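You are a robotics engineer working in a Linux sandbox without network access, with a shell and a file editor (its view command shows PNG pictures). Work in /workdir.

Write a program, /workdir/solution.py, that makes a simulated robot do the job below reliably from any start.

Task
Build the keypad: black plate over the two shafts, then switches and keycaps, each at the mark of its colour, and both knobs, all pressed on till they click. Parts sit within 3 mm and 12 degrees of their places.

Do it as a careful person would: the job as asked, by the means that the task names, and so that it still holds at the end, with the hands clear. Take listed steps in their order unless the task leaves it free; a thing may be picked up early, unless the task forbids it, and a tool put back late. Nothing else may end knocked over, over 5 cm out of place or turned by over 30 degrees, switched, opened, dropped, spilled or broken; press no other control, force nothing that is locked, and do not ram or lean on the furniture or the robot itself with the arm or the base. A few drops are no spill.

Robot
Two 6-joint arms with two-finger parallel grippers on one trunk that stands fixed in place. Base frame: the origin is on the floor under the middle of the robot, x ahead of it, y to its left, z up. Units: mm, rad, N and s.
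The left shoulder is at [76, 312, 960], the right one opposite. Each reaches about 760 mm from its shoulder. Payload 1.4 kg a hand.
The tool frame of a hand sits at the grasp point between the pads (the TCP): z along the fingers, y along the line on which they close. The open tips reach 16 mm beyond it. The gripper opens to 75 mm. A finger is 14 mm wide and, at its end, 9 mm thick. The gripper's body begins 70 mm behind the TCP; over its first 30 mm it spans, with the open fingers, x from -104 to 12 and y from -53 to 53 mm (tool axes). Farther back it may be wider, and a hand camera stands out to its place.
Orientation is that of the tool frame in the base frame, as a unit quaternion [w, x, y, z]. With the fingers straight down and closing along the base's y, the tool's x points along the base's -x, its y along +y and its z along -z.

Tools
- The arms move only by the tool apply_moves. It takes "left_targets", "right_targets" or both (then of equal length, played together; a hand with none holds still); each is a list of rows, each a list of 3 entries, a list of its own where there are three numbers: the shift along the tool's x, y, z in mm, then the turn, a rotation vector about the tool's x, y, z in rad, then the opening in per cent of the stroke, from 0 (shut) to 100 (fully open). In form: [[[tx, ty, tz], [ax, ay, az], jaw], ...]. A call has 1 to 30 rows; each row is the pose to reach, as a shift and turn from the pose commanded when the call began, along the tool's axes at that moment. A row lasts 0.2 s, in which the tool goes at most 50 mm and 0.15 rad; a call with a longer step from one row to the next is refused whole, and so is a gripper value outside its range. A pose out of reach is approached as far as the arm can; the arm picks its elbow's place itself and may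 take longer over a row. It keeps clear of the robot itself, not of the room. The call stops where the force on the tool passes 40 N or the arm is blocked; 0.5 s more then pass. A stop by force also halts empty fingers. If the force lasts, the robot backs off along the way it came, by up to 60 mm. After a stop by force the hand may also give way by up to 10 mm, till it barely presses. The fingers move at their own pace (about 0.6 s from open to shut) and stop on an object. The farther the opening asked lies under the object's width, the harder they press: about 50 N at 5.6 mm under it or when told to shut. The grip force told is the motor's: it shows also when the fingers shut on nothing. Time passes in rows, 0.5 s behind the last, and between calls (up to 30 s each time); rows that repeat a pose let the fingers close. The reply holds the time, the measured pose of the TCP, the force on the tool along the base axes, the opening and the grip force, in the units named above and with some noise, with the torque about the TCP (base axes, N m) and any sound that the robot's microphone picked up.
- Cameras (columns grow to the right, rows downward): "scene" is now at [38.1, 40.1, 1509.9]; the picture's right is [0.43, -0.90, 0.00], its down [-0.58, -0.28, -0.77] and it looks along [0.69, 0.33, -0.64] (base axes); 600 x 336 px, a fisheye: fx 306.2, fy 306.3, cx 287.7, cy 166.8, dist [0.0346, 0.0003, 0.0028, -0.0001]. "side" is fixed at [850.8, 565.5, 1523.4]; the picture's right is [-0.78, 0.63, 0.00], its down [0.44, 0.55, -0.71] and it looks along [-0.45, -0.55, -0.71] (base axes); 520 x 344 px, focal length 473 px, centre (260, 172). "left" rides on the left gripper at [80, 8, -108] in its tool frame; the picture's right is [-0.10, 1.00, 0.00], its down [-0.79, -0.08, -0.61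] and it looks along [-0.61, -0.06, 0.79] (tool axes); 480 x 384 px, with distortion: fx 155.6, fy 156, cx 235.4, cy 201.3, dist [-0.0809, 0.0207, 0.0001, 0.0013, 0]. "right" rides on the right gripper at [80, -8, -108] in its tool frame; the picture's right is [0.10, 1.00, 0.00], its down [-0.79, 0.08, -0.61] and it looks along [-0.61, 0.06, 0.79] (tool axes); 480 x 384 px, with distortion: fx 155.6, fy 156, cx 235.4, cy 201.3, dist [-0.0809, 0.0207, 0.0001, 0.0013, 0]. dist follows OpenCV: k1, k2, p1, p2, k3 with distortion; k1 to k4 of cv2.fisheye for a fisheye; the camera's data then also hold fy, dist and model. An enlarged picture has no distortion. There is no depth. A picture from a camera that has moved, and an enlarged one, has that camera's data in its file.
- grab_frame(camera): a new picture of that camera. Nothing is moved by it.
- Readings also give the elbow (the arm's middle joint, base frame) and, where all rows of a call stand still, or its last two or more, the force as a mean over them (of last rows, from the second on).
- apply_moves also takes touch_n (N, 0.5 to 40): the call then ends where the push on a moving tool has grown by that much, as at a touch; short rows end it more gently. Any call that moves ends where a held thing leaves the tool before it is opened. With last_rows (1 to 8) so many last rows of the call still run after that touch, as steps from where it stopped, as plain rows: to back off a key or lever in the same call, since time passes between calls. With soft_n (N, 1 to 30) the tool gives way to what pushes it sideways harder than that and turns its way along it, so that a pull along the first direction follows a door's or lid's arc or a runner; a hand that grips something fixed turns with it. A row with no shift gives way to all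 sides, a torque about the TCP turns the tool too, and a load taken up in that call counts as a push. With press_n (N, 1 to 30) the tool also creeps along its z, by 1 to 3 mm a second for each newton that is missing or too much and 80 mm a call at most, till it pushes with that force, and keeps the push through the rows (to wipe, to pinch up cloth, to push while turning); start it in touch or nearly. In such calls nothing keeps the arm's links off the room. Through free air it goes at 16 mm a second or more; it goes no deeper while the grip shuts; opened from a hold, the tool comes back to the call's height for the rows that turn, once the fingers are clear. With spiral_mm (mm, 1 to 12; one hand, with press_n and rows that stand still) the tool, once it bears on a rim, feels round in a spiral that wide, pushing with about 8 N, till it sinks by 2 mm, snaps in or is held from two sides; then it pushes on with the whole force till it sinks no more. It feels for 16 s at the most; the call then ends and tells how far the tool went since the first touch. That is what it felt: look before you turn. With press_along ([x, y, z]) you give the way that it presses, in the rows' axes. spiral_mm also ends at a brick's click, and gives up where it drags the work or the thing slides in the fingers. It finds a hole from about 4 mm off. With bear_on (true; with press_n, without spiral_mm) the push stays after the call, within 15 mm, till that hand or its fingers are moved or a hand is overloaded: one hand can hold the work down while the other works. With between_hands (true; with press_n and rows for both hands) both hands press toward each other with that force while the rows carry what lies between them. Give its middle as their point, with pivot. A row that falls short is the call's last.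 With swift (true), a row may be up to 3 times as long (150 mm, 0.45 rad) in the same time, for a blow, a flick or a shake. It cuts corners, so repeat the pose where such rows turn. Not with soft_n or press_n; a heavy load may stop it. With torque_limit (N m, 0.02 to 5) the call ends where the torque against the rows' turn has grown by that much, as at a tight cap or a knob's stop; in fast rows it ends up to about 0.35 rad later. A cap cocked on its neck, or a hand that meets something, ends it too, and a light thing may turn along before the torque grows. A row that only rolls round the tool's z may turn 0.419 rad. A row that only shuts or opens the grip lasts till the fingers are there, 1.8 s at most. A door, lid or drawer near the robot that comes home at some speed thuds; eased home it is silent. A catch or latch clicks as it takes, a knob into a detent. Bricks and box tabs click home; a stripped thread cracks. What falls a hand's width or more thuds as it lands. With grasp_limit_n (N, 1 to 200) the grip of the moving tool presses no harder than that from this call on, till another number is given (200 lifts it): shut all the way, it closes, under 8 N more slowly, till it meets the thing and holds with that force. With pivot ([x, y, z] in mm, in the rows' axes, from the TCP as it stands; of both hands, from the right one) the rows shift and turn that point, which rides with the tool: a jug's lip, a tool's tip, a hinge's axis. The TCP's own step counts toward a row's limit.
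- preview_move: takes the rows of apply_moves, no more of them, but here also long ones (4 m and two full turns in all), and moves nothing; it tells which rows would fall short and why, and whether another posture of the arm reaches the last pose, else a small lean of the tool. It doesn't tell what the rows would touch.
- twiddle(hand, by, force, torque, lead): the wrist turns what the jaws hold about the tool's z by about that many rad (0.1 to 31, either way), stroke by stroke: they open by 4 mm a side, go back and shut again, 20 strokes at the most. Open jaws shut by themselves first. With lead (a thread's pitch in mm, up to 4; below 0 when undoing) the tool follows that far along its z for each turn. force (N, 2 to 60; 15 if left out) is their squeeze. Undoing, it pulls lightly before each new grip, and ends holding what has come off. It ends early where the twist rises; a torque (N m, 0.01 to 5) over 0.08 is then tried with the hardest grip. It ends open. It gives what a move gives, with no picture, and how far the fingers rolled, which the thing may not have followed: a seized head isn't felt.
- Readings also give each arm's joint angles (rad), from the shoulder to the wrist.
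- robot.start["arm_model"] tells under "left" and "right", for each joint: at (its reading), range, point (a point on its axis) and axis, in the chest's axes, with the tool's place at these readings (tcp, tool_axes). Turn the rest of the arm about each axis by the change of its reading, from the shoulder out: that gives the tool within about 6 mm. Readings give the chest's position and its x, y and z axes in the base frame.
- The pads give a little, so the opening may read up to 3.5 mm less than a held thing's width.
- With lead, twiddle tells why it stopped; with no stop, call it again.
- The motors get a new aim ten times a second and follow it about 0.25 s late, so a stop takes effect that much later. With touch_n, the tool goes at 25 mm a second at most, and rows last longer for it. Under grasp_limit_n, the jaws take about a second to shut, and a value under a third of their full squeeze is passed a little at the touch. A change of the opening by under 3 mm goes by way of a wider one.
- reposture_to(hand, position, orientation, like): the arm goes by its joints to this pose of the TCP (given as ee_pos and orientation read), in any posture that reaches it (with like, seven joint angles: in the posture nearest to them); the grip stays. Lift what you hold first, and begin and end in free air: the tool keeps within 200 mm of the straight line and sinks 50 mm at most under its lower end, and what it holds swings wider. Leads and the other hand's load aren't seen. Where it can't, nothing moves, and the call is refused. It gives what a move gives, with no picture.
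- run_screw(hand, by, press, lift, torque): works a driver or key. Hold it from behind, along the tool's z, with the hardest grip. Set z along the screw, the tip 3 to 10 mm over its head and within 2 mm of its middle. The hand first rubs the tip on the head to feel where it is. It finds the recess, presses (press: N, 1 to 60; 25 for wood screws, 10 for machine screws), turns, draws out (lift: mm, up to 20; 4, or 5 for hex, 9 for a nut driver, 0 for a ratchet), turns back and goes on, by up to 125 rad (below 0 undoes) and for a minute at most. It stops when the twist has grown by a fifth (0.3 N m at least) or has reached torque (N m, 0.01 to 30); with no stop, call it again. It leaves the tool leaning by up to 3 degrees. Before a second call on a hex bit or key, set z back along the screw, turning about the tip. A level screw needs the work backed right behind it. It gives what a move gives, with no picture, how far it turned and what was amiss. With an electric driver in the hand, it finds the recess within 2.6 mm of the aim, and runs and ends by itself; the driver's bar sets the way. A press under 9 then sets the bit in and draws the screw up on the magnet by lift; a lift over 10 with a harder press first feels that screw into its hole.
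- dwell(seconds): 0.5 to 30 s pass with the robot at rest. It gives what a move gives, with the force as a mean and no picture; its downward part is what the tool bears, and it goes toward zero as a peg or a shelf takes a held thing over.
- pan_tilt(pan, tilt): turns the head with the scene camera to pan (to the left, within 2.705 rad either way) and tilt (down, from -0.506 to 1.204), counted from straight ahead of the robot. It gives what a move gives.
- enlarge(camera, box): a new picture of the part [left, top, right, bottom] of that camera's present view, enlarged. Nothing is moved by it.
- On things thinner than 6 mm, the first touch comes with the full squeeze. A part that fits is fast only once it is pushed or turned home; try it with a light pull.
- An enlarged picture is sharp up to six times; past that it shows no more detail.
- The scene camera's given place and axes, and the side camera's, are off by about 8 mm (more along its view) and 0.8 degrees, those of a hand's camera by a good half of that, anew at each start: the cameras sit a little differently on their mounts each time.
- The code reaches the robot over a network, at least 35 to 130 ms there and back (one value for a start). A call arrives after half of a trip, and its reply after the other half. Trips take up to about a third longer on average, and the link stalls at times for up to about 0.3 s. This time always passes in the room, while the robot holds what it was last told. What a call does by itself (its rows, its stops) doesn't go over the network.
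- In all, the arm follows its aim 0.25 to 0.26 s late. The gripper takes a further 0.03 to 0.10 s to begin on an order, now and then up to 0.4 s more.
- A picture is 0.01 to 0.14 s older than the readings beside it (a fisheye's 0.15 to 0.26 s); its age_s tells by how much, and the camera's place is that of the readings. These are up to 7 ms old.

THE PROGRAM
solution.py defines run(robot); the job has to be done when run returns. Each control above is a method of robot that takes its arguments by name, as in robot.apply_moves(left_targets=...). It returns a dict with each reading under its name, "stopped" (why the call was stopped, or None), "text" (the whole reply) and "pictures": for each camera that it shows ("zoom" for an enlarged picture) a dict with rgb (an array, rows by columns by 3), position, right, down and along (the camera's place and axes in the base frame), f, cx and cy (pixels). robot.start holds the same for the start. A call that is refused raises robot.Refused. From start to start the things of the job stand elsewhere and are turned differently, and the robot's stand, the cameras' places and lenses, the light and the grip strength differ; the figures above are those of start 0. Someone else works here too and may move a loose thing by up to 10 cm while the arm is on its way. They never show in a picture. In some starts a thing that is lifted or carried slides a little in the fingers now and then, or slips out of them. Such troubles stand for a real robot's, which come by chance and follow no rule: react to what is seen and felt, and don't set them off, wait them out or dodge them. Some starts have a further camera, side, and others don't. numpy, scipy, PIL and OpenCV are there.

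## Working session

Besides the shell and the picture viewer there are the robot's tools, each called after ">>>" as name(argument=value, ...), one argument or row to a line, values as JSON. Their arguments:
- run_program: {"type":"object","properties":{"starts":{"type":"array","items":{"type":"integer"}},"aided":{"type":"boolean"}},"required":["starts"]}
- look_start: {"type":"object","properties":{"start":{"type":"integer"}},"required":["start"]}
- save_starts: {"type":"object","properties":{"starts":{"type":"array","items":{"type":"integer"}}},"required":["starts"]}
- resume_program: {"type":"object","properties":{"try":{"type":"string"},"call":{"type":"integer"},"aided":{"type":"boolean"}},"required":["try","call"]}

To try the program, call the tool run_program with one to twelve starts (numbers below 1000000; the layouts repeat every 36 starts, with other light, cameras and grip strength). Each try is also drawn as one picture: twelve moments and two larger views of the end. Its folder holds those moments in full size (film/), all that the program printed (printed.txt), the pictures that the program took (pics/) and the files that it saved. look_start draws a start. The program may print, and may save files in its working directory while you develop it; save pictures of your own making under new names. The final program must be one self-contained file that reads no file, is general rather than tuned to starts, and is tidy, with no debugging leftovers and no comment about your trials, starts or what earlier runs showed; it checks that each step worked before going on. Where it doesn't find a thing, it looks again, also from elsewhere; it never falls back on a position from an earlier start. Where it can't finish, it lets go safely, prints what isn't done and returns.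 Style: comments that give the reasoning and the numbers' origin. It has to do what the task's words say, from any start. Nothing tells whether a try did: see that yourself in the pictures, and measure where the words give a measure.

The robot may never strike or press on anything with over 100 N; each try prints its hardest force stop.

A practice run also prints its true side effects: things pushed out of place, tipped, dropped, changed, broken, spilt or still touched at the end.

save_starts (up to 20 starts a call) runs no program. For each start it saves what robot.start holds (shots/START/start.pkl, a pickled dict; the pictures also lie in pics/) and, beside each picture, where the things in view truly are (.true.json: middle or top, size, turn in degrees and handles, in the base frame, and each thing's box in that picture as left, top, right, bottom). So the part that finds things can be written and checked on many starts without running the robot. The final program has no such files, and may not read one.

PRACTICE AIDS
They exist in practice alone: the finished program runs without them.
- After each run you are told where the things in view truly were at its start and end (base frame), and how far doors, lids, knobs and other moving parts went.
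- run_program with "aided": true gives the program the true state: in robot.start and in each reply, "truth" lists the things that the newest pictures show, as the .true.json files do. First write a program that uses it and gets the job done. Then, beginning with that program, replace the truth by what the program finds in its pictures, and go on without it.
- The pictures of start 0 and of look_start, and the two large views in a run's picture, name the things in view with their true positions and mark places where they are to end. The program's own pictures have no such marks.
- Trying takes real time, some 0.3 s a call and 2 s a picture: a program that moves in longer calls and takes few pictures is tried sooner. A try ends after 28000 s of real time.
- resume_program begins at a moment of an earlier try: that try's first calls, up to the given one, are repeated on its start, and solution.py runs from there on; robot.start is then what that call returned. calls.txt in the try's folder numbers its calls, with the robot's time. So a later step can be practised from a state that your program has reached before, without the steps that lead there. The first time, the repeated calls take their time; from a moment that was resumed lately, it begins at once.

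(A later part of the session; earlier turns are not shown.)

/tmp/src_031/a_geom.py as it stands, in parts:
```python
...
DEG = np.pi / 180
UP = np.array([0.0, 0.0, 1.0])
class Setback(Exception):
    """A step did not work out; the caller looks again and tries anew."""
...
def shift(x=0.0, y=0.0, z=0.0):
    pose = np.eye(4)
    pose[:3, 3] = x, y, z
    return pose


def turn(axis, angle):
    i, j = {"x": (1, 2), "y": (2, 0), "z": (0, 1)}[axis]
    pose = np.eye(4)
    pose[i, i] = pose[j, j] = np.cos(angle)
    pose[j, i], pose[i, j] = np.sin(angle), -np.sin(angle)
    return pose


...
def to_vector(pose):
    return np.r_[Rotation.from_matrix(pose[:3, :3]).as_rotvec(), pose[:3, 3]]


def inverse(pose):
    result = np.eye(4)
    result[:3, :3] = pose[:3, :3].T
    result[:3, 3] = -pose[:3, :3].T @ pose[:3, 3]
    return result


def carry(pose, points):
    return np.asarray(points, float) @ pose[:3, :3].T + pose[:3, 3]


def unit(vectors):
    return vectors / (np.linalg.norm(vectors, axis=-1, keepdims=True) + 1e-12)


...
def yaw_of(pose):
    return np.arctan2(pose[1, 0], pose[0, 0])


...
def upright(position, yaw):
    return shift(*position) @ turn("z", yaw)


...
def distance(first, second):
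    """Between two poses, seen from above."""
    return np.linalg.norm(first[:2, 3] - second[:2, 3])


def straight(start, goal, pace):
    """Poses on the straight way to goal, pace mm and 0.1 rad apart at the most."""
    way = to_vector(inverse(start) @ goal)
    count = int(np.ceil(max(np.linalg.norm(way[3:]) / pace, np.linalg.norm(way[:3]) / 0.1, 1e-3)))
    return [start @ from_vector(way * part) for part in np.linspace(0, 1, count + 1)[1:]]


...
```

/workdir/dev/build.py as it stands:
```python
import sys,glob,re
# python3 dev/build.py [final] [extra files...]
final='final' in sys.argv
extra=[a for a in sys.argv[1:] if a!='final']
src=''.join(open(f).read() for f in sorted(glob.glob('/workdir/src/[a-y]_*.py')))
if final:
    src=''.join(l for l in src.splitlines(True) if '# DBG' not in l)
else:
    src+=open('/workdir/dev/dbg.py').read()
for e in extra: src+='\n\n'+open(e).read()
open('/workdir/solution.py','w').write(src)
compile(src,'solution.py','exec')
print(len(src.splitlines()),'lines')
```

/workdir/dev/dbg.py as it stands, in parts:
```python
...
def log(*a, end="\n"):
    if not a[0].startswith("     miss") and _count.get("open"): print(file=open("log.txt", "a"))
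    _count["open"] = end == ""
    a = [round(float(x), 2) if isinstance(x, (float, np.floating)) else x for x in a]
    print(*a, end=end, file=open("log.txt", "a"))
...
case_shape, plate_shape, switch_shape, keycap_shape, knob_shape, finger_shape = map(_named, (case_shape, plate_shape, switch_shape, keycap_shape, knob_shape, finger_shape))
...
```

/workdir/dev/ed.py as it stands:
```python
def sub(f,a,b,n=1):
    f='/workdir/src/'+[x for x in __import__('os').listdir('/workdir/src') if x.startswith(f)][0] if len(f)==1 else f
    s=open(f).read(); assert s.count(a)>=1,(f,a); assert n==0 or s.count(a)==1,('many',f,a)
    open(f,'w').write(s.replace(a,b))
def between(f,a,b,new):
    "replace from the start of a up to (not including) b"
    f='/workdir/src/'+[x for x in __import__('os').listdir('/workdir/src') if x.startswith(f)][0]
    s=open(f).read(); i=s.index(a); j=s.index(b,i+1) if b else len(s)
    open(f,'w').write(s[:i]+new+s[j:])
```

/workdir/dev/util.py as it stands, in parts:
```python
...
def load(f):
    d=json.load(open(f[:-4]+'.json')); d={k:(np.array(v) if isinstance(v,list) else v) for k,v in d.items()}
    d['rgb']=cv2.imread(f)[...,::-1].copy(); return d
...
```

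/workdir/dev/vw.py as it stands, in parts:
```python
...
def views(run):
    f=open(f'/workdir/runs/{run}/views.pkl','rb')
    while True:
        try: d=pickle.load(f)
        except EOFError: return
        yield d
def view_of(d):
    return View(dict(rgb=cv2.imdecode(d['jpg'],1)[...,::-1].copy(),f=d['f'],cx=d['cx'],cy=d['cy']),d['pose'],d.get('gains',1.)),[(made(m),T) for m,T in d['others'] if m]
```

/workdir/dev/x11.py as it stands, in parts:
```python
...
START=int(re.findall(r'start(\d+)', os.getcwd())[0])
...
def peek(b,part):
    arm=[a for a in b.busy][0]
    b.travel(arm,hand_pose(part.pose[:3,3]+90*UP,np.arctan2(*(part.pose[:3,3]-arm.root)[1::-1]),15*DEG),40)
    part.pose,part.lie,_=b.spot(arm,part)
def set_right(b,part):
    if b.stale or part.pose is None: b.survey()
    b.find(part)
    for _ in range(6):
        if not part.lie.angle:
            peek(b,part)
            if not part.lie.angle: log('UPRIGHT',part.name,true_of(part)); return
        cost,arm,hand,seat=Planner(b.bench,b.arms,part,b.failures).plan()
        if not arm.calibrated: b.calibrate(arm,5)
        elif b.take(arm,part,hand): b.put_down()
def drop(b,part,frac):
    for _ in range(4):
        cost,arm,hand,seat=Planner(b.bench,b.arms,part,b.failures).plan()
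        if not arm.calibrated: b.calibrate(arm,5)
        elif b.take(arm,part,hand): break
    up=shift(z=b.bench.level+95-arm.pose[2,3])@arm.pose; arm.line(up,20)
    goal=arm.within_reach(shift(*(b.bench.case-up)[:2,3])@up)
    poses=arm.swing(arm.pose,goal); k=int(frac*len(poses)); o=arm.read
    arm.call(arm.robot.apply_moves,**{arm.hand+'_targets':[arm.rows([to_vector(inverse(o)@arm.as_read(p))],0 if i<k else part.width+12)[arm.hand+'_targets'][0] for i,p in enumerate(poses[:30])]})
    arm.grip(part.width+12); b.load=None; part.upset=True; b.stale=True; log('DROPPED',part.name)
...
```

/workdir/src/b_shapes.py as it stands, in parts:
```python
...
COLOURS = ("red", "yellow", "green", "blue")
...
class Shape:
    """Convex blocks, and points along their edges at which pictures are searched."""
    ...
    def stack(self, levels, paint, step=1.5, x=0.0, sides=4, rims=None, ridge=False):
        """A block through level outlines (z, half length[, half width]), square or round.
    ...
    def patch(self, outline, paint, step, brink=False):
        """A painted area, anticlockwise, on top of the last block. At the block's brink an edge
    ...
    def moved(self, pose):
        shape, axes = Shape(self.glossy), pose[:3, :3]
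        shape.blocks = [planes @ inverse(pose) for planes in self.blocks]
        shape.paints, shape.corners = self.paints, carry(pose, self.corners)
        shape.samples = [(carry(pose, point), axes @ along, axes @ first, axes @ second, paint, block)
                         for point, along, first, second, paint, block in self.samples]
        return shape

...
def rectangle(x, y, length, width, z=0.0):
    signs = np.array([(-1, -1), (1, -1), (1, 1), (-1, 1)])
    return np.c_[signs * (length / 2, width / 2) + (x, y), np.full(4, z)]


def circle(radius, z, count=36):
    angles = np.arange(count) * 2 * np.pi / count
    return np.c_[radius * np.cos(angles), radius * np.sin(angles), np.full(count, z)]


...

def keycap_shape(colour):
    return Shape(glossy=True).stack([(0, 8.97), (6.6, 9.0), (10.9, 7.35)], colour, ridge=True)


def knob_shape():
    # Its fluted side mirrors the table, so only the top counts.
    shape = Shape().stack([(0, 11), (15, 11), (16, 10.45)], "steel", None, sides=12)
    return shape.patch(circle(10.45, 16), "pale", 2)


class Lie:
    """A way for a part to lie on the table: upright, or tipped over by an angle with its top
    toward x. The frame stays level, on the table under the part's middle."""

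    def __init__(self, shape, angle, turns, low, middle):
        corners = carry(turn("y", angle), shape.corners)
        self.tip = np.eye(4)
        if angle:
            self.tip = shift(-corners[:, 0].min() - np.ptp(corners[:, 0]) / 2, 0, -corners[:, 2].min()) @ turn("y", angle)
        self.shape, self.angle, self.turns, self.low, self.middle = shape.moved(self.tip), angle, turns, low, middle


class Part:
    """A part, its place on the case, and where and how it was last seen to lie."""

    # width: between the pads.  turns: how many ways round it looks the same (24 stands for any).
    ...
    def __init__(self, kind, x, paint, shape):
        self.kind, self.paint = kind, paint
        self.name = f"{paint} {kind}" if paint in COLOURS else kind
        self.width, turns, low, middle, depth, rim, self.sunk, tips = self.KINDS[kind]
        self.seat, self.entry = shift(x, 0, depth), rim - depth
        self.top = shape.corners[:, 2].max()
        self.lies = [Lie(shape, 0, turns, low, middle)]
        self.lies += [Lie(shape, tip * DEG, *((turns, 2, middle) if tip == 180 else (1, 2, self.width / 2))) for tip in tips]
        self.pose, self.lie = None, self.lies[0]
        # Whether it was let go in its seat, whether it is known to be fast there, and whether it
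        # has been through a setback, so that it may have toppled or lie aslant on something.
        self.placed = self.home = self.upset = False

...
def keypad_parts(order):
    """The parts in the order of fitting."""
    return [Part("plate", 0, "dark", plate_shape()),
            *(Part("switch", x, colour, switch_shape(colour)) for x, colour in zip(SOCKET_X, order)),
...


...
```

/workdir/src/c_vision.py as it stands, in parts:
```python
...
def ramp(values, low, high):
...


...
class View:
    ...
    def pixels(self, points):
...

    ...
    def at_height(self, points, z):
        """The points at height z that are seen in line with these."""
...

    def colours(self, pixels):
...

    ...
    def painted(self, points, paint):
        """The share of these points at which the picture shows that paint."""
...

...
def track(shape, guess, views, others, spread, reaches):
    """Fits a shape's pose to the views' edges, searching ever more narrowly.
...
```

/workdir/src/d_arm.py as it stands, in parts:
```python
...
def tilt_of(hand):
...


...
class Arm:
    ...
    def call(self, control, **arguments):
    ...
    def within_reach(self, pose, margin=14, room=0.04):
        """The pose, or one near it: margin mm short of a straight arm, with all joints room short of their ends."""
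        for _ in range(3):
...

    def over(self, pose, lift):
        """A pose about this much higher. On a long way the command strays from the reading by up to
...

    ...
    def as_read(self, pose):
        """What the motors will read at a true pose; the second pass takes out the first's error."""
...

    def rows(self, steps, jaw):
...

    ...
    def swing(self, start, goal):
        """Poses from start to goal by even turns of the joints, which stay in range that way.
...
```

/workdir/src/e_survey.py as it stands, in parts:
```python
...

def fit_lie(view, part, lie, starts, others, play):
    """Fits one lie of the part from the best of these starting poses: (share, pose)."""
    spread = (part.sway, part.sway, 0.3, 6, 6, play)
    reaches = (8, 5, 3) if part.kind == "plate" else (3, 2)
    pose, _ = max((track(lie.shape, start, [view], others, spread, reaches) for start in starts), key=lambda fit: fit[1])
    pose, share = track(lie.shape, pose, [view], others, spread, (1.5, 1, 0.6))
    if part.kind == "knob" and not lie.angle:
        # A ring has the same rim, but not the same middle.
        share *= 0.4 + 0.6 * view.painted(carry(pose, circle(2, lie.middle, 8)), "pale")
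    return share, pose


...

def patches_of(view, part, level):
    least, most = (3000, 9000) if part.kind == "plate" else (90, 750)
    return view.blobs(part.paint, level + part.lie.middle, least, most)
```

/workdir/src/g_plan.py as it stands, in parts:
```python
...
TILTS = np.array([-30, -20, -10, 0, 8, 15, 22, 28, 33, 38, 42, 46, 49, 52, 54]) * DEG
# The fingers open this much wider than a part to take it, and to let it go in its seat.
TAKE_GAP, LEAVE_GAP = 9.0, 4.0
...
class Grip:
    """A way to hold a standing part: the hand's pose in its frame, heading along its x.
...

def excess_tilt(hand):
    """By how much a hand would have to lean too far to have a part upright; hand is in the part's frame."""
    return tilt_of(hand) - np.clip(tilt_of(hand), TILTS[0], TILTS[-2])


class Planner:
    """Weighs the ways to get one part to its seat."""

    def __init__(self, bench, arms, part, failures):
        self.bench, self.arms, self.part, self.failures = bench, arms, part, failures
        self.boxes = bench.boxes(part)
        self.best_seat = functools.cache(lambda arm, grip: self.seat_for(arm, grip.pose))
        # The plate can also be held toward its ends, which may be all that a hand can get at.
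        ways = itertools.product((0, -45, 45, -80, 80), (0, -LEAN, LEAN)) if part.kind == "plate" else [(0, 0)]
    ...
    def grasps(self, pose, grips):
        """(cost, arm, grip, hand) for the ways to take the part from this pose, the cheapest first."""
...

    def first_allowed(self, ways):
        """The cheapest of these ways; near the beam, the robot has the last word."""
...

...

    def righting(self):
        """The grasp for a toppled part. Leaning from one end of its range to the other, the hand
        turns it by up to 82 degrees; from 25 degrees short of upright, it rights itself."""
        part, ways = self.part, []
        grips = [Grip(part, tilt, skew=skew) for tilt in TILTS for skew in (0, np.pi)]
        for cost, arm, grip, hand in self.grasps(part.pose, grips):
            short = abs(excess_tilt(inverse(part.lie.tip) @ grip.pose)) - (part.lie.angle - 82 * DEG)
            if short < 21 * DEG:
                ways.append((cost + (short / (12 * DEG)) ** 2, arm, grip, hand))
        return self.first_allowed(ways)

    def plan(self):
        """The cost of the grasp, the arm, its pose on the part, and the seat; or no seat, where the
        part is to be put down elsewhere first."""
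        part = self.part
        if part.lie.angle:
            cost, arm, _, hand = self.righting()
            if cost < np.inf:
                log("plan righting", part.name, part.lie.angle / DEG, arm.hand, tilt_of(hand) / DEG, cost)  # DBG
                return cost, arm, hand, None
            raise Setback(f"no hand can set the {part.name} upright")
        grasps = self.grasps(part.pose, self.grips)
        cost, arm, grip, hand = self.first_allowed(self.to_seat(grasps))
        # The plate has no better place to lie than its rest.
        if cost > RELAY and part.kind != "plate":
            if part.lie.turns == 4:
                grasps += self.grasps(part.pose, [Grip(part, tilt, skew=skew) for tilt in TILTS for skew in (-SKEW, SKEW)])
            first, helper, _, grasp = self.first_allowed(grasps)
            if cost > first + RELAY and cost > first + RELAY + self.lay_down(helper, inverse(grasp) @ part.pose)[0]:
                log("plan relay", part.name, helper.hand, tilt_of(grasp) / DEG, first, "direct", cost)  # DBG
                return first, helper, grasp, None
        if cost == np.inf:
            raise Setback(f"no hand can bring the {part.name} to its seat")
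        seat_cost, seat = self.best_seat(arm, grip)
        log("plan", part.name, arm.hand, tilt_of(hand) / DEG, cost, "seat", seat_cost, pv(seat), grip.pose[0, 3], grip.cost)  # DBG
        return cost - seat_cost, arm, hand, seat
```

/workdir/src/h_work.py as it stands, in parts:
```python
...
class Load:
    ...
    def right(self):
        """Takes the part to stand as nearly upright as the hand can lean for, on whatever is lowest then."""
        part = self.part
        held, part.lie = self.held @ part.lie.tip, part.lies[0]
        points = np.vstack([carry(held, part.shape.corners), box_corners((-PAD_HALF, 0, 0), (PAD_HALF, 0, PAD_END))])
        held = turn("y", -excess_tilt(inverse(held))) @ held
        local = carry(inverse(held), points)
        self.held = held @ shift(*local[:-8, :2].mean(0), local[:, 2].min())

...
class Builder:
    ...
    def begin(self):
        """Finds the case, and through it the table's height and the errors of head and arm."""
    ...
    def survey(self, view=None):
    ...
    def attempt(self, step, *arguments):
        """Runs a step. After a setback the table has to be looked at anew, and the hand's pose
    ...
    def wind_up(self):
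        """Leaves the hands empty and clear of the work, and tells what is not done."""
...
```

```bash
cd /workdir && cat dev/dbg.py && cat dev/t37.py && cat dev/vw.py && cat dev/crop.py
```

```text
import pickle, time
np.set_printoptions(precision=2, suppress=True, linewidth=200)
_count = {"n": 0, "img": 0}
def log(*a, end="\n"):
    if not a[0].startswith("     miss") and _count.get("open"): print(file=open("log.txt", "a"))
    _count["open"] = end == ""
    a = [round(float(x), 2) if isinstance(x, (float, np.floating)) else x for x in a]
    print(*a, end=end, file=open("log.txt", "a"))
def remarks(r):
    print(r["text"], "\n", file=open("texts.txt", "a"))
    ex = {a: b for a, b in r.items() if not any(a.endswith(e) for e in ("_pos", "orientation", "_force", "torque", "width", "angles", "elbow", "position", "axes", "tilt", "truth", "pictures", "text", "clock", "mean force", "z of")) and b is not None}
    return f"t={r['clock']} " + (str(ex) if ex else "")
def pv(T):
    v = to_vector(T); return f"{v[3:]} {v[:3] / DEG}"
def sketch(view, shape, pose, others=(), txt="", sc=1):
    im = cv2.resize(view.rgb.clip(0, 255).astype(np.uint8)[..., ::-1], None, fx=sc, fy=sc, interpolation=cv2.INTER_CUBIC); im = (255 * (im / 255) ** .75).astype(np.uint8)
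    P, N, S, D = find_edges(shape, pose, view, others, .7)
    W = carry(pose, P); m = ((W - view.eye) * N).sum(1)
    for w, n, mm, d in zip(W, N, m, D):
        u = (view.pixels(w) + .5) * sc; cv2.circle(im, tuple(u.astype(int).tolist()), 1, (255, 255, 0), -1)
        if d > .3:
            u = (view.pixels(w - n * mm) + .5) * sc; cv2.circle(im, tuple(u.astype(int).tolist()), 1, (255, 0, 255) if abs(mm) > .3 else (0, 255, 0), -1)
    cv2.putText(im, txt, (2, 14), 0, .55, (255, 255, 255), 1)
    _count["img"] += 1
    cv2.imwrite("fit_%03d.jpg" % _count["img"], im)
    return _count["img"]
def keep(name, x):
    with open(name + ".pkl", "ab") as f: pickle.dump(x, f)
def show_map(bench, view):
    im = view.rgb.clip(0, 255).astype(np.uint8)[..., ::-1].copy()
    m = bench.clutter[1] < -1.5; im[m] = im[m] // 2 + np.array([100, 0, 100], np.uint8)
    for p in bench.parts:
        if p.pose is not None and not p.home:
            u = view.pixels(p.pose[:3, 3]).astype(int).tolist(); cv2.putText(im, p.name, (u[0] + 12, u[1]), 0, .6, (255, 255, 255), 1); cv2.circle(im, tuple(u), 2, (0, 255, 255), -1)
    _count["img"] += 1
    cv2.imwrite("fit_%03d.jpg" % _count["img"], im[100:, 100:-100]); log("map", _count["img"])

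def _named(make):
    def made(*a):
        shape = make(*a); shape.made = (make.__name__, a); return shape
    return made
case_shape, plate_shape, switch_shape, keycap_shape, knob_shape, finger_shape = map(_named, (case_shape, plate_shape, switch_shape, keycap_shape, knob_shape, finger_shape))
_view_init = View.__init__
def _init(self, picture, pose, gains=1.0):
    _view_init(self, picture, pose, gains); self.picture = picture if picture["rgb"].shape[1] < 1500 else None; self.gains = gains
View.__init__ = _init
def dump(name, view, shape, guess, others):
    p = view.picture
    keep("views", dict(n=_count["img"], name=name, jpg=cv2.imencode(".jpg", p["rgb"][..., ::-1], [1, 97, cv2.IMWRITE_JPEG_SAMPLING_FACTOR, cv2.IMWRITE_JPEG_SAMPLING_FACTOR_444])[1], f=p["f"], cx=p["cx"], cy=p["cy"], pose=view.pose, gains=view.gains, shape=getattr(shape, "made", None), guess=guess, others=[(getattr(s, "made", None), T) for s, T in others]))
    return ""

def note_truth(reply):
    if reply.get("truth"): _count.setdefault("truth", {}).update({t["name"] + (str(round(t["centre"][1] / 60)) if "knob" in t["name"] else ""): t for t in reply["truth"]})
def true_of(part):
    return " ".join(f"T{[int(v) for v in t['centre']]}t{t.get('tilt')}" for n, t in _count.get("truth", {}).items() if all(w in t["name"].split() for w in part.name.split()) and n != "plate rest" and (part.kind != "switch" or "plate" not in n))
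_lie_init = Lie.__init__
def _linit(self, shape, angle, *a):
    _lie_init(self, shape, angle, *a); self.shape.made = shape.made if not angle else ("lie", (shape.made, angle))
Lie.__init__ = _linit
exec(open('/workdir/dev/vw.py').read())
import time
part=keypad_parts(COLOURS)[2]; part.upset=True; ims=[]
for d in views('031_start127'):
    if d['n']>=52 and d['name']=='yellow switch':
        v,o=view_of(d); t0=time.time()
        for b in patches_of(v,part,760):
            if distance(b,d['guess'])<40:
                r=[]
                for lie in part.lies:
                    point = v.at_height(b[:3, 3], 760 + lie.middle) - lie.middle * UP
                    r.append(fit_lie(v,part,lie,[upright(point, yaw_of(b) + yaw * DEG) for yaw in range(0,360//lie.turns,30)],o,3))
                q,T,lie=recognise(v,part,b,760,o,3)
                T2,q2=track(lie.shape,T,[v],o,(.1,.2,.1,2,2,2),(2,1,.6))
                print(d['n'],[round(x[0],2) for x in r],pv(T),lie.angle/DEG,'free',round(q2,2),to_vector(inverse(T)@T2)[:3]/DEG,'%.1fs'%(time.time()-t0))
                ims.append(cv2.resize(draw(v,lie.shape,T,o,sc=1),(400,400)))
mont(ims[-6:],3)
exec(open('/workdir/dev/lib.py').read())
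def log(*a,**k): pass
def pv(T):
    v = to_vector(T); return f"{v[3:]} {v[:3] / DEG}"
def made(m):
    if m is None: return None
    if m[0]=='beam_shape': return BEAM_SHAPE
    if m[0]=='lie': return Lie(made(m[1][0]),m[1][1],1,0,0).shape
    return globals()[m[0]](*m[1])
def views(run):
    f=open(f'/workdir/runs/{run}/views.pkl','rb')
    while True:
        try: d=pickle.load(f)
        except EOFError: return
        yield d
def view_of(d):
    return View(dict(rgb=cv2.imdecode(d['jpg'],1)[...,::-1].copy(),f=d['f'],cx=d['cx'],cy=d['cy']),d['pose'],d.get('gains',1.)),[(made(m),T) for m,T in d['others'] if m]
exec(open('/workdir/dev/vw.py').read())
import sys
ims=[]
for a in sys.argv[2:]:
    run,ns=a.split(':'); ns=list(map(int,ns.split(',')))
    for d in views(run):
        if d['n'] in ns:
            v,o=view_of(d); c=carry(d['guess'],(0,0,8)); r=int(22*v.focal/np.linalg.norm(c-v.eye)); u=v.pixels(c).astype(int)
            im=np.pad(v.rgb.clip(0,255).astype(np.uint8)[...,::-1],((r,r),(r,r),(0,0)))[u[1]:u[1]+2*r,u[0]:u[0]+2*r]
            im=cv2.resize((255*(im/255)**.75).astype(np.uint8),(260,260),interpolation=cv2.INTER_CUBIC); cv2.putText(im,str(d['n']),(2,14),0,.5,(255,255,255),1); ims.append(im)
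mont(ims,int(sys.argv[1]))
```

```bash
cd /workdir && python3 dev/crop.py 4 032_start165:41,42,43,44 032_start164:30,31,37,44,45,48 032_start166:15,22
```

```text
(no output)
```

View /workdir/dev/a.png

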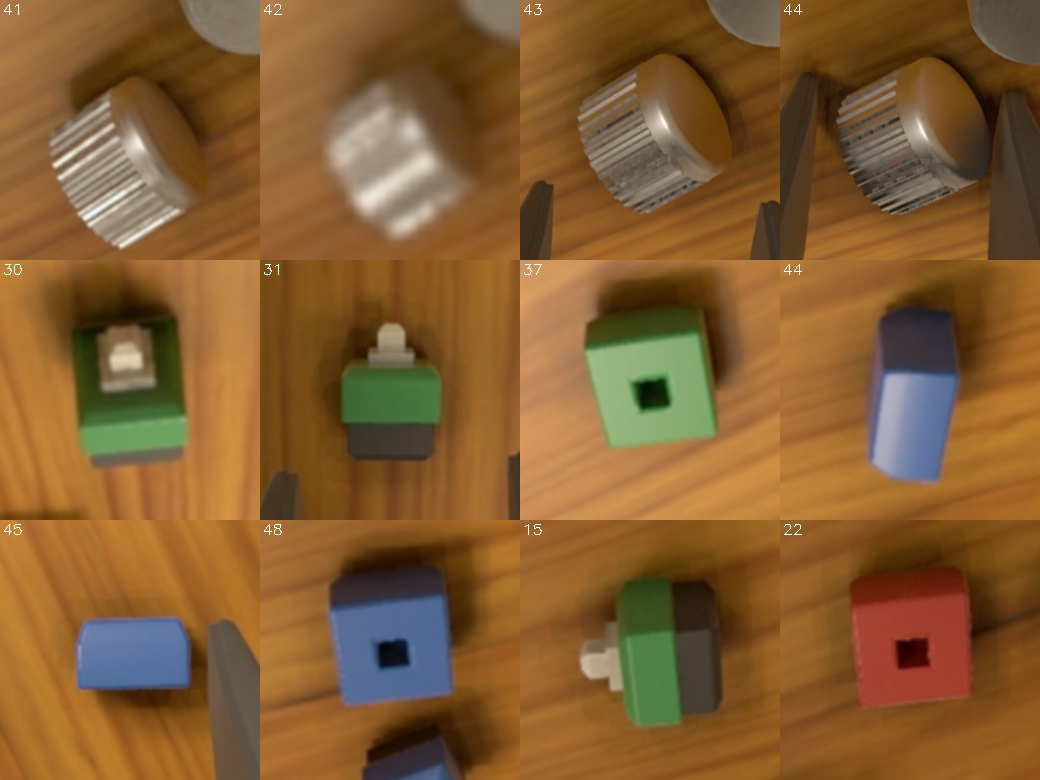

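```bash
cd /workdir && cp -r src /tmp/src_032 && cat > /tmp/e1.py <<'EOF'
exec(open('dev/ed.py').read())
between('b','def knob_shape():','class Lie:','''def knob_shape(tip=0):
    """Steel is pale where it faces up and mirrors the table elsewhere. So only the upper face
    counts, or the fluted side if the knob is tipped onto that."""
    if tip == 90:
        return Shape().stack([(0, 11), (15.5, 11)], "pale", 2, sides=24, ridge=True)
    shape = Shape().stack([(0, 11), (15, 11), (16, 10.45)], "steel", None, sides=12).patch(circle(10.45, 16), "pale", 2)
    return shape.moved(shift(z=16) @ turn("y", np.pi)) if tip else shape


''')
sub('b','''        self.lies += [Lie(shape, tip * DEG, *((turns, 2, middle) if tip == 180 else (1, 2, self.width / 2))) for tip in tips]
''','''        for tip in tips:
            sizes = (turns, 2, middle) if tip == 180 else (1, 2, self.width / 2)
            self.lies.append(Lie(knob_shape(tip) if kind == "knob" else shape, tip * DEG, *sizes))
''')
between('e','def fit_lie(','def patches_of(','''def end_fits(view, part, pose):
    """How well the picture agrees with which end of the part faces the camera, from 0 to 1. A switch
    has a pale stem and a black base; a keycap or knob has a dark hole in its underside only."""
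    facing = unit(carry(inverse(pose), view.eye) - part.top / 2 * UP)[2]
    if part.kind == "switch":
        if facing > 0:
            return view.painted(carry(pose, circle(1.2, 19.5, 8)), "pale")
        return 1 - view.painted(carry(pose, circle(5, 1.5, 8)), part.paint)
    middle, ring = (view.colours(view.pixels(carry(pose, circle(radius, part.top * (facing > 0), 8)))).mean()
                    for radius in (0.8, 5))
    # A hole is less than half as bright as the face round it. A face seen edge-on tells nothing.
    hole, plain = ramp(middle / ring, 0.85, 0.6), ramp(abs(facing), 0.15, 0.35)
    return 0.8 * (1 - plain) + plain * (hole if facing < 0 else 1 - hole)


def fit_lie(view, part, lie, starts, others, play):
    """Fits one lie of the part from the best of these starting poses: (share, pose)."""
    def fit(start, reaches):
        pose, share = track(lie.shape, start, [view], others, (part.sway, part.sway, 0.3, 6, 6, play), reaches)
        if part.upset and part.kind != "plate":
            share *= 0.5 + 0.5 * end_fits(view, part, pose @ lie.tip)
        return share, pose

    rough = (fit(start, (8, 5, 3) if part.kind == "plate" else (3, 2)) for start in starts)
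    share, pose = fit(max(rough, key=lambda option: option[0])[1], (1.5, 1, 0.6))
    if part.kind == "knob" and lie.turns > 1:
        # A ring has the same rim, but not the same face.
        share *= 0.4 + 0.6 * view.painted(carry(pose, circle(6 if lie.angle else 2, lie.middle, 8)), "pale")
    return share, pose


def recognise(view, part, blob, level, others, play):
    """Fits a part that lies about level high to a patch of its paint. Gives the share of the
    outline that bears the best pose out, that pose, and the lie. Upright has the benefit of the doubt."""
    best = (-1, None, None)
    for lie in part.lies if part.upset else part.lies[:1]:
        point = view.at_height(blob[:3, 3], level + lie.middle) - lie.middle * UP
        yaws = range(0, 360 // lie.turns, 30) if part.kind != "plate" else [0]
        starts = [upright(point, yaw_of(blob) + yaw * DEG) for yaw in yaws]
        share, pose = fit_lie(view, part, lie, starts, others, play)
        best = max(best, (share - 0.05 * bool(lie.angle), pose, lie), key=lambda fit: fit[0])
        if best[0] > 0.85:
            break
    return best


''')
between('g','def excess_tilt(','class Planner:','''def excess_tilt(hand, lie):
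    """By how much a hand would have to lean too far to have the part upright; hand is in the frame
    of the part as it lies."""
    tilt = tilt_of(inverse(lie.tip) @ hand)
    return tilt - np.clip(tilt, FLIP if lie.angle > 135 * DEG else TILTS[0], TILTS[-2])


''')
sub('g','''# The fingers open this much wider''','''# Only with this lean is the range a quarter turn, which it takes to stand a keycap on its narrow side.
FLIP = -37 * DEG
# The fingers open this much wider''')
between('g','    def righting(self):','    def plan(self):','''    def righting(self):
        """The grasp for a toppled part. Leaning from one end of its range to the other, the hand
        turns it by about a quarter turn: from its side upright, or from upside down onto its side.
        What is let go up to 27 degrees short of that falls the rest of the way."""
        part, lie, ways = self.part, self.part.lie, []
        slack = (4 if part.kind == "keycap" and lie.angle > 135 * DEG else 27) * DEG
        grips = [Grip(part, tilt, skew=skew) for tilt in (FLIP, *TILTS) for skew in (0, np.pi)]
        for cost, arm, grip, hand in self.grasps(part.pose, grips):
            short = max(0, abs(excess_tilt(grip.pose, lie)) - (lie.angle - 90 * DEG))
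            if short < slack:
                ways.append((cost + 3 * (short / slack) ** 2, arm, grip, hand))
        return self.first_allowed(ways)

''')
sub('h','''        held, part.lie = self.held @ part.lie.tip, part.lies[0]
''','''        excess = excess_tilt(inverse(self.held), part.lie)
        held, part.lie = self.held @ part.lie.tip, part.lies[0]
''')
sub('h','''turn("y", -excess_tilt(inverse(held))) @ held''','''turn("y", -excess) @ held''')
EOF
python3 /tmp/e1.py && cat > dev/t38.py <<'EOF'
exec(open('/workdir/dev/vw.py').read())
import time,sys
P={p.name:p for p in keypad_parts(COLOURS)}; ims=[]
for a in sys.argv[1:]:
  run,ns=a.split(':'); ns=list(map(int,ns.split(',')))
  for d in views(run):
    if d['n'] in ns:
        part=P[d['name'].replace('spot ','')]; part.upset=True
        v,o=view_of(d); t0=time.time()
        for b in patches_of(v,part,760):
            if distance(b,d['guess'])<40:
                r=[]
                for lie in part.lies:
                    point = v.at_height(b[:3, 3], 760 + lie.middle) - lie.middle * UP
                    q,T=fit_lie(v,part,lie,[upright(point, yaw_of(b) + yaw * DEG) for yaw in range(0,360//lie.turns,30)],o,3)
                    r.append('%.2f/%.1f'%(q,end_fits(v,part,T@lie.tip)))
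                q,T,lie=recognise(v,part,b,760,o,3)
                print(d['n'],part.name,r,T[:3,3].round(),round(yaw_of(T)/DEG),round(lie.angle/DEG),'%.1fs'%(time.time()-t0))
EOF
cat dev/lib.py | head -20; python3 dev/t38.py 032_start165:41,42,43,44,36,32,28 032_start164:9,15,17,30,31,32,33,36,37,43,44,45,48 032_start166:15,17,20,22 032_start169:20,26,40,46
```

```text
import glob,json,pickle,os
for _f in sorted(glob.glob('/workdir/src/[a-y]_*.py')): exec(compile(open(_f).read(),_f,'exec'))
np.set_printoptions(precision=2,suppress=True,linewidth=160)
def load(f):
    d=json.load(open(f[:-4]+'.json')); d={k:(np.array(v) if isinstance(v,list) else v) for k,v in d.items()}
    d['rgb']=cv2.imread(f)[...,::-1].copy(); return d
def campose(p):
    T=shift(*p['position']); T[:3,:3]=Rotation.from_matrix(np.array([p['right'],p['down'],p['along']]).T).as_matrix(); return T
def draw(view,shape,pose,others=(),crop=None,sc=3,txt=''):
    im=cv2.resize(view.rgb.clip(0,255).astype(np.uint8)[...,::-1],None,fx=sc,fy=sc,interpolation=cv2.INTER_CUBIC); im=(255*(im/255)**.75).astype(np.uint8)
    P,N,S,D=find_edges(shape,pose,view,others,.7)
    W=carry(pose,P); m=((W-view.eye)*N).sum(1)
    for w,n,mm,d in zip(W,N,m,D):
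        u=(view.pixels(w)+.5)*sc; cv2.circle(im,tuple(u.astype(int).tolist()),1,(255,255,0),-1)
        if d>.3: u=(view.pixels(w-n*mm)+.5)*sc; cv2.circle(im,tuple(u.astype(int).tolist()),1,(255,0,255) if abs(mm)>.3 else (0,255,0),-1)
    if crop:
        c=(view.pixels(carry(pose,shape.corners.mean(0)))*sc).astype(int); im=np.pad(im,((crop,crop),(crop,crop),(0,0))); c=np.clip(c,0,np.array(im.shape[1::-1])-2*crop); im=im[c[1]:c[1]+2*crop,c[0]:c[0]+2*crop].copy()
    cv2.putText(im,txt,(2,12),0,.45,(255,255,255),1)
    return im
def mont(ims,n,f='/workdir/dev/a.png'):
28 red keycap ['0.94/1.0', '0.47/1.0', '0.54/0.8', '0.35/0.0'] [183. -91. 757.] 108 0 1.8s
32 yellow keycap ['0.83/1.0', '0.56/1.0', '0.44/0.9', '0.30/0.0'] [321. -67. 764.] 40 0 3.0s
36 knob ['0.86/1.0', '0.28/0.0', '0.43/0.0'] [ 342. -222.  761.] 94 0 0.8s
41 knob ['0.27/1.0', '0.74/1.0', '0.14/0.0'] [ 386. -186.  756.] 53 90 1.2s
41 knob ['0.89/1.0', '0.39/1.0', '0.44/0.0'] [ 394. -148.  760.] 77 0 1.9s
42 knob ['0.69/1.0', '0.75/1.0', '0.35/0.0'] [ 387. -187.  755.] 63 90 1.2s
42 knob ['1.00/1.0', '0.37/1.0', '0.50/0.0'] [ 395. -148.  760.] 105 0 1.9s
43 knob ['0.17/0.5', '0.44/1.0', '0.21/0.5'] [ 387. -196.  749.] 51 90 1.4s
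43 knob ['1.00/1.0', '0.54/0.3', '0.42/0.0'] [ 393. -146.  761.] 9 0 2.1s
44 knob ['0.20/0.3', '0.56/1.0', '0.30/0.7'] [ 386. -187.  756.] 64 90 1.5s
9 green switch ['1.00/1.0', '0.21/0.0'] [408. 203. 760.] 63 0 1.0s
15 green switch ['0.19/0.0', '0.81/0.9'] [409. 198. 756.] 91 88 1.6s
17 green switch ['0.28/0.0', '0.85/1.0'] [407. 191. 754.] -85 88 1.8s
30 green switch ['0.25/0.0', '0.87/1.0'] [407. 191. 755.] -85 88 1.4s
31 green switch ['0.21/0.0', '0.77/1.0'] [407. 199. 760.] 90 88 1.6s
32 green switch ['0.24/0.0', '0.80/1.0'] [407. 192. 754.] -85 88 1.5s
33 green switch ['0.15/0.0', '0.79/1.0'] [407. 198. 759.] 89 88 1.7s
36 green keycap ['0.85/1.0', '0.48/1.0', '0.45/1.0', '0.24/0.0'] [ 376. -124.  764.] 179 0 1.6s
37 green keycap ['0.33/0.0', '0.42/1.0', '0.57/0.8', '0.26/0.0'] [435. 136. 775.] 153 111 3.1s
43 blue keycap ['0.94/1.0', '0.46/1.0', '0.38/1.0', '0.25/0.0'] [ 408. -174.  763.] 141 0 1.8s
44 blue keycap ['0.29/1.0', '0.67/0.8', '0.43/0.9', '0.14/0.0'] [457. 223. 755.] -112 90 3.1s
45 blue keycap ['0.30/1.0', '0.90/0.8', '0.23/0.1', '0.12/0.0'] [451. 220. 759.] -115 90 3.4s
48 blue keycap ['0.18/1.0', '0.42/1.0', '0.43/0.8', '0.13/0.1'] [501. 215. 757.] 101 111 2.7s
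48 blue keycap ['0.35/0.0', '0.42/1.0', '0.62/0.9', '0.26/0.0'] [468. 219. 762.] 170 111 5.9s
15 green switch ['0.14/0.0', '0.81/0.8'] [434. 213. 757.] -104 88 1.7s
17 green switch ['0.23/0.0', '0.99/1.0'] [431. 215. 760.] -103 88 1.7s
20 green switch ['0.93/1.0', '0.37/0.2'] [432. 210. 759.] 167 0 1.1s
22 red keycap ['0.36/0.0', '0.57/1.0', '0.46/0.9', '0.66/1.0'] [476. 189. 758.] 165 180 3.1s
22 red keycap ['0.65/1.0', '0.24/1.0', '0.36/0.8', '0.35/0.0'] [485. 222. 758.] 46 0 5.9s
20 red keycap ['0.73/1.0', '0.51/1.0', '0.51/1.0', '0.28/0.0'] [ 375. -105.  766.] 68 0 3.0s
26 yellow keycap ['0.85/1.0', '0.55/1.0', '0.54/1.0', '0.32/0.0'] [416. -38. 763.] 27 0 3.2s
40 knob ['0.94/1.0', '0.18/1.0', '0.47/0.0'] [ 594. -106.  761.] 148 0 0.8s
46 knob ['1.00/1.0', '0.35/1.0', '0.50/0.0'] [644. -41. 763.] 49 0 0.8s
```

```bash
cd /workdir && cat > /tmp/e2.py <<'EOF'
exec(open('dev/ed.py').read())
between('b','def keycap_shape(','class Lie:','''def keycap_shape(colour):
    return Shape(glossy=True).stack([(0, 8.97), (6.6, 9.0), (10.9, 7.35)], colour, ridge=True)


def knob_shape():
    # Its fluted side mirrors the table, so only the top counts.
    shape = Shape().stack([(0, 11), (15, 11), (16, 10.45)], "steel", None, sides=12)
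    return shape.patch(circle(10.45, 16), "pale", 2)


def toppled_shape(kind, paint, tip):
    """The shape of a part that is tipped over by tip degrees, where other edges count then; else None.
    It is what faces up that shows its own colour."""
    if kind == "knob" and tip == 90:
        return Shape().stack([(0, 11), (15.5, 11)], "pale", 2, sides=24, ridge=True)
    if kind == "knob":
        return knob_shape().moved(shift(z=16) @ turn("y", np.pi))
    if kind == "keycap" and tip == 180:
        shape = Shape(glossy=True).stack([(-10.9, 7.35), (-6.6, 9.0), (0, 8.97)], paint, None)
        shape.patch(rectangle(0, 0, 17.9, 17.9), "any", 1.5).patch(rectangle(0, 0, 4.5, 4.5), "any", 1.5)
        return shape.moved(turn("y", np.pi))
    return None


''')
sub('b','Lie(knob_shape(tip) if kind == "knob" else shape, tip','Lie(toppled_shape(kind, paint, tip) or shape, tip')
sub('e','''        return 1 - view.painted(carry(pose, circle(5, 1.5, 8)), part.paint)
''','''        base = carry(pose, circle(2.5, 1.5, 8))
        return 1 - max(view.painted(base, "pale"), view.painted(base, part.paint))
''')
EOF
python3 /tmp/e2.py && sed -i 's/self.shape.made = shape.made if not angle else ("lie", (shape.made, angle))/self.shape.made = shape.made if not angle else None/' dev/dbg.py && python3 dev/t38.py 032_start164:9,15,17,30,31,32,33,37,48 032_start166:15,17,20,22
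```

```text
9 green switch ['1.00/1.0', '0.21/0.0'] [408. 203. 760.] 63 0 1.1s
15 green switch ['0.19/0.0', '0.81/0.9'] [409. 198. 756.] 91 88 1.6s
17 green switch ['0.28/0.0', '0.76/0.6'] [407. 197. 758.] 90 88 1.7s
30 green switch ['0.25/0.0', '0.74/0.6'] [407. 197. 758.] 90 88 1.7s
31 green switch ['0.21/0.0', '0.77/1.0'] [407. 199. 760.] 90 88 1.9s
32 green switch ['0.24/0.0', '0.83/0.8'] [408. 199. 758.] 90 88 1.7s
33 green switch ['0.15/0.0', '0.79/1.0'] [407. 198. 759.] 89 88 1.8s
37 green keycap ['0.33/0.0', '0.42/1.0', '0.57/0.8', '0.80/1.0'] [447. 129. 752.] 160 180 3.2s
48 blue keycap ['0.18/1.0', '0.42/1.0', '0.43/0.8', '0.31/0.1'] [501. 215. 757.] 101 111 2.7s
48 blue keycap ['0.35/0.0', '0.42/1.0', '0.62/0.9', '1.00/1.0'] [470. 219. 757.] 170 180 6.0s
15 green switch ['0.14/0.0', '0.81/0.8'] [434. 213. 757.] -104 88 1.6s
17 green switch ['0.23/0.0', '0.99/1.0'] [431. 215. 760.] -103 88 1.5s
20 green switch ['0.93/1.0', '0.30/0.0'] [432. 210. 759.] 167 0 1.0s
22 red keycap ['0.36/0.0', '0.57/1.0', '0.46/0.9', '0.97/1.0'] [475. 189. 758.] 165 180 2.7s
22 red keycap ['0.65/1.0', '0.24/1.0', '0.36/0.8', '0.30/0.0'] [485. 222. 758.] 46 0 5.2s
```

```bash
cd /workdir && cat src/d_arm.py | sed -n 1,215p
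```

```text
# ------------------------------------------------------------------ the arms

def camera_pose(picture):
    pose = shift(*picture["position"])
    axes = np.array([picture["right"], picture["down"], picture["along"]]).T
    pose[:3, :3] = Rotation.from_matrix(axes).as_matrix()
    return pose


def box_round(lens, local):
    """The box of a hand camera's picture that holds these points (camera's frame), up to the
    sharp six times enlarged."""
    local = np.array(local, float)
    local[:, 2] = np.maximum(local[:, 2], 0.4 * np.hypot(local[:, 0], local[:, 1]))
    matrix = np.array([[lens["f"], 0, lens["cx"]], [0, lens["fy"], lens["cy"]], [0, 0, 1]])
    pixels = cv2.projectPoints(local[None], np.zeros(3), np.zeros(3), matrix, np.array(lens["dist"], float))[0]
    size = np.array(lens["rgb"].shape[1::-1], float)
    pixels = pixels.reshape(-1, 2).clip(0, size)
    half = size / 2 * np.clip((np.ptp(pixels, axis=0) / size).max(), 1 / 6, 1)
    middle = np.clip((pixels.min(0) + pixels.max(0)) / 2, half, size - half)
    return [int(round(value)) for value in (*(middle - half), *(middle + half))]


def hand_pose(position, heading, tilt):
    """Fingers down but leaning by tilt toward heading, closing level; the camera trails."""
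    return upright(position, heading) @ turn("y", np.pi - tilt)


def heading_of(hand):
    return yaw_of(hand) + np.pi


def tilt_of(hand):
    return np.arctan2(-hand[2, 0], -hand[2, 2])


def backed_off(hand, height):
    """The hand so much higher. From under the beam's edge it backs out along its fingers."""
    rooms = [box_distance(carry(hand, (0, 0, PAD_END)) + 90 * way, *BEAM) for way in (UP, hand[:3, 2] / hand[2, 2])]
    return shift(*height * (hand[:3, 2] / hand[2, 2] if rooms[0] < min(25, rooms[1]) else UP)) @ hand


class Arm:
    """One arm. Its poses are true ones: the read pose, put right by the joints' offsets."""

    # Lengths and ranges from robot.start["arm_model"]: azimuth, shoulder, elbow (0 is
    # straight), pitch, yaw, roll. The azimuth is kept to the front and the arm's own side.
    UPPER, FORE, WRIST, BEND = 264.0, 252.3, 73.6, 0.2402
    LOW = np.array([-1.9, -1.536, 0.0, -1.536, -1.536, -2.059])
    HIGH = np.array([1.9, 2.059, 2.814, 1.536, 1.536, 2.059])
    TO_TCP = shift(44, 0, 166.6)
    STROKE = 75.0
    # The joints' springs in N mm/rad, from the torque read against their lag under a push.
    STIFFNESS = np.array([80, 90, 80, 20, 20, 20]) * 1e3

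    def __init__(self, robot, hand):
        self.robot, self.hand = robot, hand
        self.side = 1 if hand == "left" else -1
        self.root = np.array(robot.start["chest position"]) + (60, 300 * self.side, 0)
        self.offsets, self.frame, self.gains = np.zeros(6), np.eye(4), np.ones(3)
        self.jaw = self.STROKE
        self.calibrated = False
        self.clicks = 0
        self.aim = None
        self.note(robot.start)
        self.lens = robot.start["pictures"][hand]
        self.given_mount = self.mount = inverse(self.read) @ camera_pose(self.lens)

    def note(self, reply):
        w, x, y, z = reply[f"{self.hand}_orientation"]
        self.read = self.frame @ shift(*reply[f"{self.hand}_ee_pos"])
        self.read[:3, :3] = Rotation.from_quat([x, y, z, w]).as_matrix()
        self.opening = reply[f"{self.hand}_grip_width"]
        self.push = reply[f"{self.hand}_wrist_force"][2]
        self.force = np.r_[reply[f"{self.hand}_wrist_force"], reply[f"{self.hand}_wrist_torque"]]  # DBG
        return reply

    def call(self, control, **arguments):
        try:
            reply = control(**arguments)
        except self.robot.Refused as refusal:
            raise Setback(f"a call was refused: {refusal}") from refusal
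        # A part snaps as it catches, and pops if it is pulled off again.
        heard = str(reply.get("heard"))
        self.clicks += heard.count("snap") + heard.count("click") - heard.count("pop")
        note_truth(reply)  # DBG
        if reply.get("heard") and "pictures" in reply and "zoom" in (reply["pictures"] or {}): log("HEARD in look", heard)  # DBG
        return reply

    def displace(self, way):
        """Shifts the frame in which this arm's places are told."""
        self.root, self.frame, self.read = self.root + way, shift(*way) @ self.frame, shift(*way) @ self.read

    def forward(self, joints):
        azimuth, shoulder, elbow, pitch, yaw, roll = joints
        return (upright(self.root, azimuth) @ shift(20) @ turn("y", shoulder) @ shift(z=self.UPPER)
                @ turn("y", elbow) @ shift(z=self.FORE) @ turn("y", pitch + self.BEND)
                @ shift(z=self.WRIST) @ turn("x", -yaw) @ turn("z", roll) @ self.TO_TCP)

    def solve(self, pose):
        """The joint angles for a pose, and how many mm the arm is short of full stretch."""
        wrist = pose[:3, 3] - pose[:3, :3] @ self.TO_TCP[:3, 3] - self.root
        azimuth = np.arctan2(wrist[1], wrist[0])
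        axes = turn("z", -azimuth)[:3, :3] @ pose[:3, :3]
        slope = np.arctan2(axes[0, 2], axes[2, 2]) % (2 * np.pi)
        out = np.hypot(wrist[0], wrist[1]) - 20 - self.WRIST * np.sin(slope)
        high = wrist[2] - self.WRIST * np.cos(slope)
        span = np.hypot(out, high)
        elbow = np.arccos(np.clip((span ** 2 - self.UPPER ** 2 - self.FORE ** 2)
                                  / (2 * self.UPPER * self.FORE), -1, 1))
        shoulder = np.arctan2(out, high) - np.arctan2(self.FORE * np.sin(elbow),
                                                      self.UPPER + self.FORE * np.cos(elbow))
        joints = [azimuth, shoulder, elbow, slope - shoulder - elbow - self.BEND,
                  np.arcsin(np.clip(axes[1, 2], -1, 1)), np.arctan2(axes[1, 0], axes[1, 1])]
        return np.array(joints), self.UPPER + self.FORE - span

    def strain(self, pose):
        """A cost for a pose near the arm's limits; infinite beyond them. The command has to lie
        up to 10 mm and 3 degrees past the pose, to make up for sag and friction."""
        joints, slack = self.solve(pose)
        joints -= self.offsets
        room = np.delete(np.minimum(joints - self.LOW, self.HIGH - joints), 2).min()
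        room = min(room, self.HIGH[2] - joints[2])
        if slack < 7 or room < 0.05:
            return np.inf
        return 3 * ramp(slack, 28, 7) ** 2 + ramp(room, 0.2, 0.05) ** 2

    def within_reach(self, pose, margin=14, room=0.04):
        """The pose, or one near it: margin mm short of a straight arm, with all joints room short of their ends."""
        for _ in range(3):
            lacking = max(0, margin - self.solve(pose)[1])
            pose = shift(*lacking * unit((self.root - pose[:3, 3]) * (1, 1, 0))) @ pose
        joints = self.solve(pose)[0] - self.offsets
        return self.forward(joints.clip(self.LOW + room, self.HIGH - room) + self.offsets)

    def over(self, pose, lift):
        """A pose about this much higher. On a long way the command strays from the reading by up to
        0.13 rad, so the higher it is, the farther it keeps from the joints' ends."""
        high = ramp(lift, 25, 120)
        return self.within_reach(backed_off(pose, lift), 4 + 10 * ramp(lift, 25, 35), 0.04 + 0.1 * high)

    def offset(self, pose, offsets):
        joints = self.solve(pose)[0]
        return self.forward(joints + offsets) @ inverse(self.forward(joints)) @ pose

    def zeroing(self, offsets):
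        """However the joints are off, the TCP's place is read about right with the hand straight
        down in front of the shoulder. This shift makes it so."""
        home = hand_pose(self.root + (270, -50 * self.side, -110), 0, 0)
        return (home - self.offset(home, offsets))[:3, 3]

    @property
    def pose(self):
        return self.offset(self.read, self.offsets)

    @property
    def aimed(self):
        return self.pose if self.aim is None else self.offset(self.aim, self.offsets)

    def as_read(self, pose):
        """What the motors will read at a true pose; the second pass takes out the first's error."""
        read = self.offset(pose, -self.offsets)
        return read @ inverse(self.offset(read, self.offsets)) @ pose

    def rows(self, steps, jaw):
        return {f"{self.hand}_targets": [[step[3:].tolist(), step[:3].tolist(), 100 * jaw / self.STROKE]
                                         for step in steps]}

    def send(self, steps):
        reply = self.note(self.call(self.robot.apply_moves, **self.rows(steps, self.jaw)))
        log("  call", self.hand, len(steps), "at", self.pose[:3, 3], "F", np.array(reply[f"{self.hand}_wrist_force"]), self.opening, remarks(reply), end="")  # DBG
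        return reply

    def follow(self, poses, jaw=None, pressing=False):
        """Runs through the poses, a row each. The rows count from the commanded pose, but are
        reckoned from the read one: so every call also makes up for the sag that has built up.
        While the tool bears on something they are reckoned from the aim, lest the push build up.
        False if a row was out of reach, which ends the move."""
        self.jaw = self.jaw if jaw is None else float(np.clip(jaw, 0, self.STROKE))
        origin, reads = self.read if self.aim is None else self.aim, [self.as_read(pose) for pose in poses]
        self.aim = None
        for first in range(0, len(reads), 30):
            rows = reads[first:first + 30]
            reply = self.send([to_vector(inverse(origin) @ read) for read in rows])
            origin = rows[-1]
            log("     miss", pv(shift(*(self.read[:3, 3] - origin[:3, 3])) @ from_vector(np.r_[to_vector(inverse(origin) @ self.read)[:3], 0, 0, 0])))  # DBG
            if pressing: keep("press", (self.hand, origin, self.read, self.force))  # DBG
            if reply["stopped"]:
                raise Setback(f"the {self.hand} arm stopped: {reply['stopped']}")
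            if "out of reach" in reply["text"]:
                return False
        # In free air, friction shows as a push of 4 N at the most.
        blocked = self.push > 5 and self.read[2, 3] > origin[2, 3] + 1
        self.aim = origin if pressing or blocked else None
        return True

    def line(self, goal, pace=30.0, jaw=None):
        """A straight move at pace mm a row, and one more row to settle."""
        self.follow([*straight(self.aimed, goal, pace), goal], jaw)

    def hop(self, goal):
        """A small correction, by way of a point over goal. Turning back, the joints have up to
        10 mm of slack, and only a hand that comes down afresh lands as it did before."""
        top = self.over(goal, 15)
        self.follow([*straight(self.aimed, top, 8), top, *straight(top, goal, 4), goal])

    def press(self, goal, force, hop=0):
        """Goes gently to goal, by way of a point hop mm over it, and aims past it as far as it
        takes to push down with this force. Aiming straight down would also shove outward, as
        shoulder and elbow give way. At over 4 mm a row the touch would be a knock."""
        joints = self.solve(goal)[0]
        levers = np.array([self.forward(joints + 1e-3 * step)[2, 3] - goal[2, 3] for step in np.eye(6)]) / 1e-3
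        aim = self.forward(joints - force * levers / self.STIFFNESS)
```

```bash
cd /workdir && python3 - <<'EOF'
s=open('dev/x11.py').read()
head=s[:s.index('def drop(')].replace("arm=[a for a in b.busy][0]","arm=min((a for a in b.arms if a.calibrated),key=lambda a:np.linalg.norm(a.root-part.pose[:3,3]))").replace("for _ in range(6):\n        if not part.lie.angle:","for _ in range(9):\n        if not part.lie.angle:")
open('dev/x12.py','w').write(head+'''
_run=run; _bring=Builder.bring; _rng=np.random.default_rng(START); _dropped=set()
def bring(b,seat):
    arm,part=b.load.arm,b.load.part
    if START>=1000 and b.bench.parts.index(part) in (0,1,2,5,6,7,9,10) and part not in _dropped:
        _dropped.add(part)
        up=arm.over(arm.pose,b.bench.level+95-arm.pose[2,3])
        goal=arm.within_reach(shift(*(b.bench.case-up)[:2,3])@up)
        poses=[*straight(arm.pose,up,20),*arm.swing(up,goal)][:30]; k=int(_rng.uniform(.2,.6)*len(poses)); o=arm.read
        arm.call(arm.robot.apply_moves,**{arm.hand+'_targets':[arm.rows([to_vector(inverse(o)@arm.as_read(p))],0 if i<k else part.width+12)[arm.hand+'_targets'][0] for i,p in enumerate(poses[:k+4])]})
        arm.grip(part.width+12); arm.grip(0); log('DROPPED',part.name)
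        raise Setback('dropped on purpose')
    return _bring(b,seat)
Builder.bring=bring
def run(robot):
    if START<1000 or START%2: return _run(robot)
    b=Builder(robot); b.begin(); P=b.bench.parts
    near=lambda ps:sorted(ps,key=lambda p:min(np.hypot(*(p.pose[:3,3]-a.root)[:2]) for a in b.arms))
    sw,ca,kn=near(P[1:5]),near(P[5:9]),near(P[9:])
    for part,n in ((kn[0],1),(ca[0],2),(kn[1],2),(sw[0],1),(ca[1],1)):
        for k in range(n):
            if b.stale: b.survey()
            if part.pose is not None and part.lie.angle<135*DEG and b.attempt(topple,b,part): b.attempt(peek,b,part)
            b.attempt(b.recover)
        b.stale=True
        for k in range(2):
            if b.attempt(set_right,b,part): break
            b.attempt(b.recover)
    b.wind_up()
''')
EOF
python3 dev/build.py dev/x12.py
```

```text
2118 lines
```

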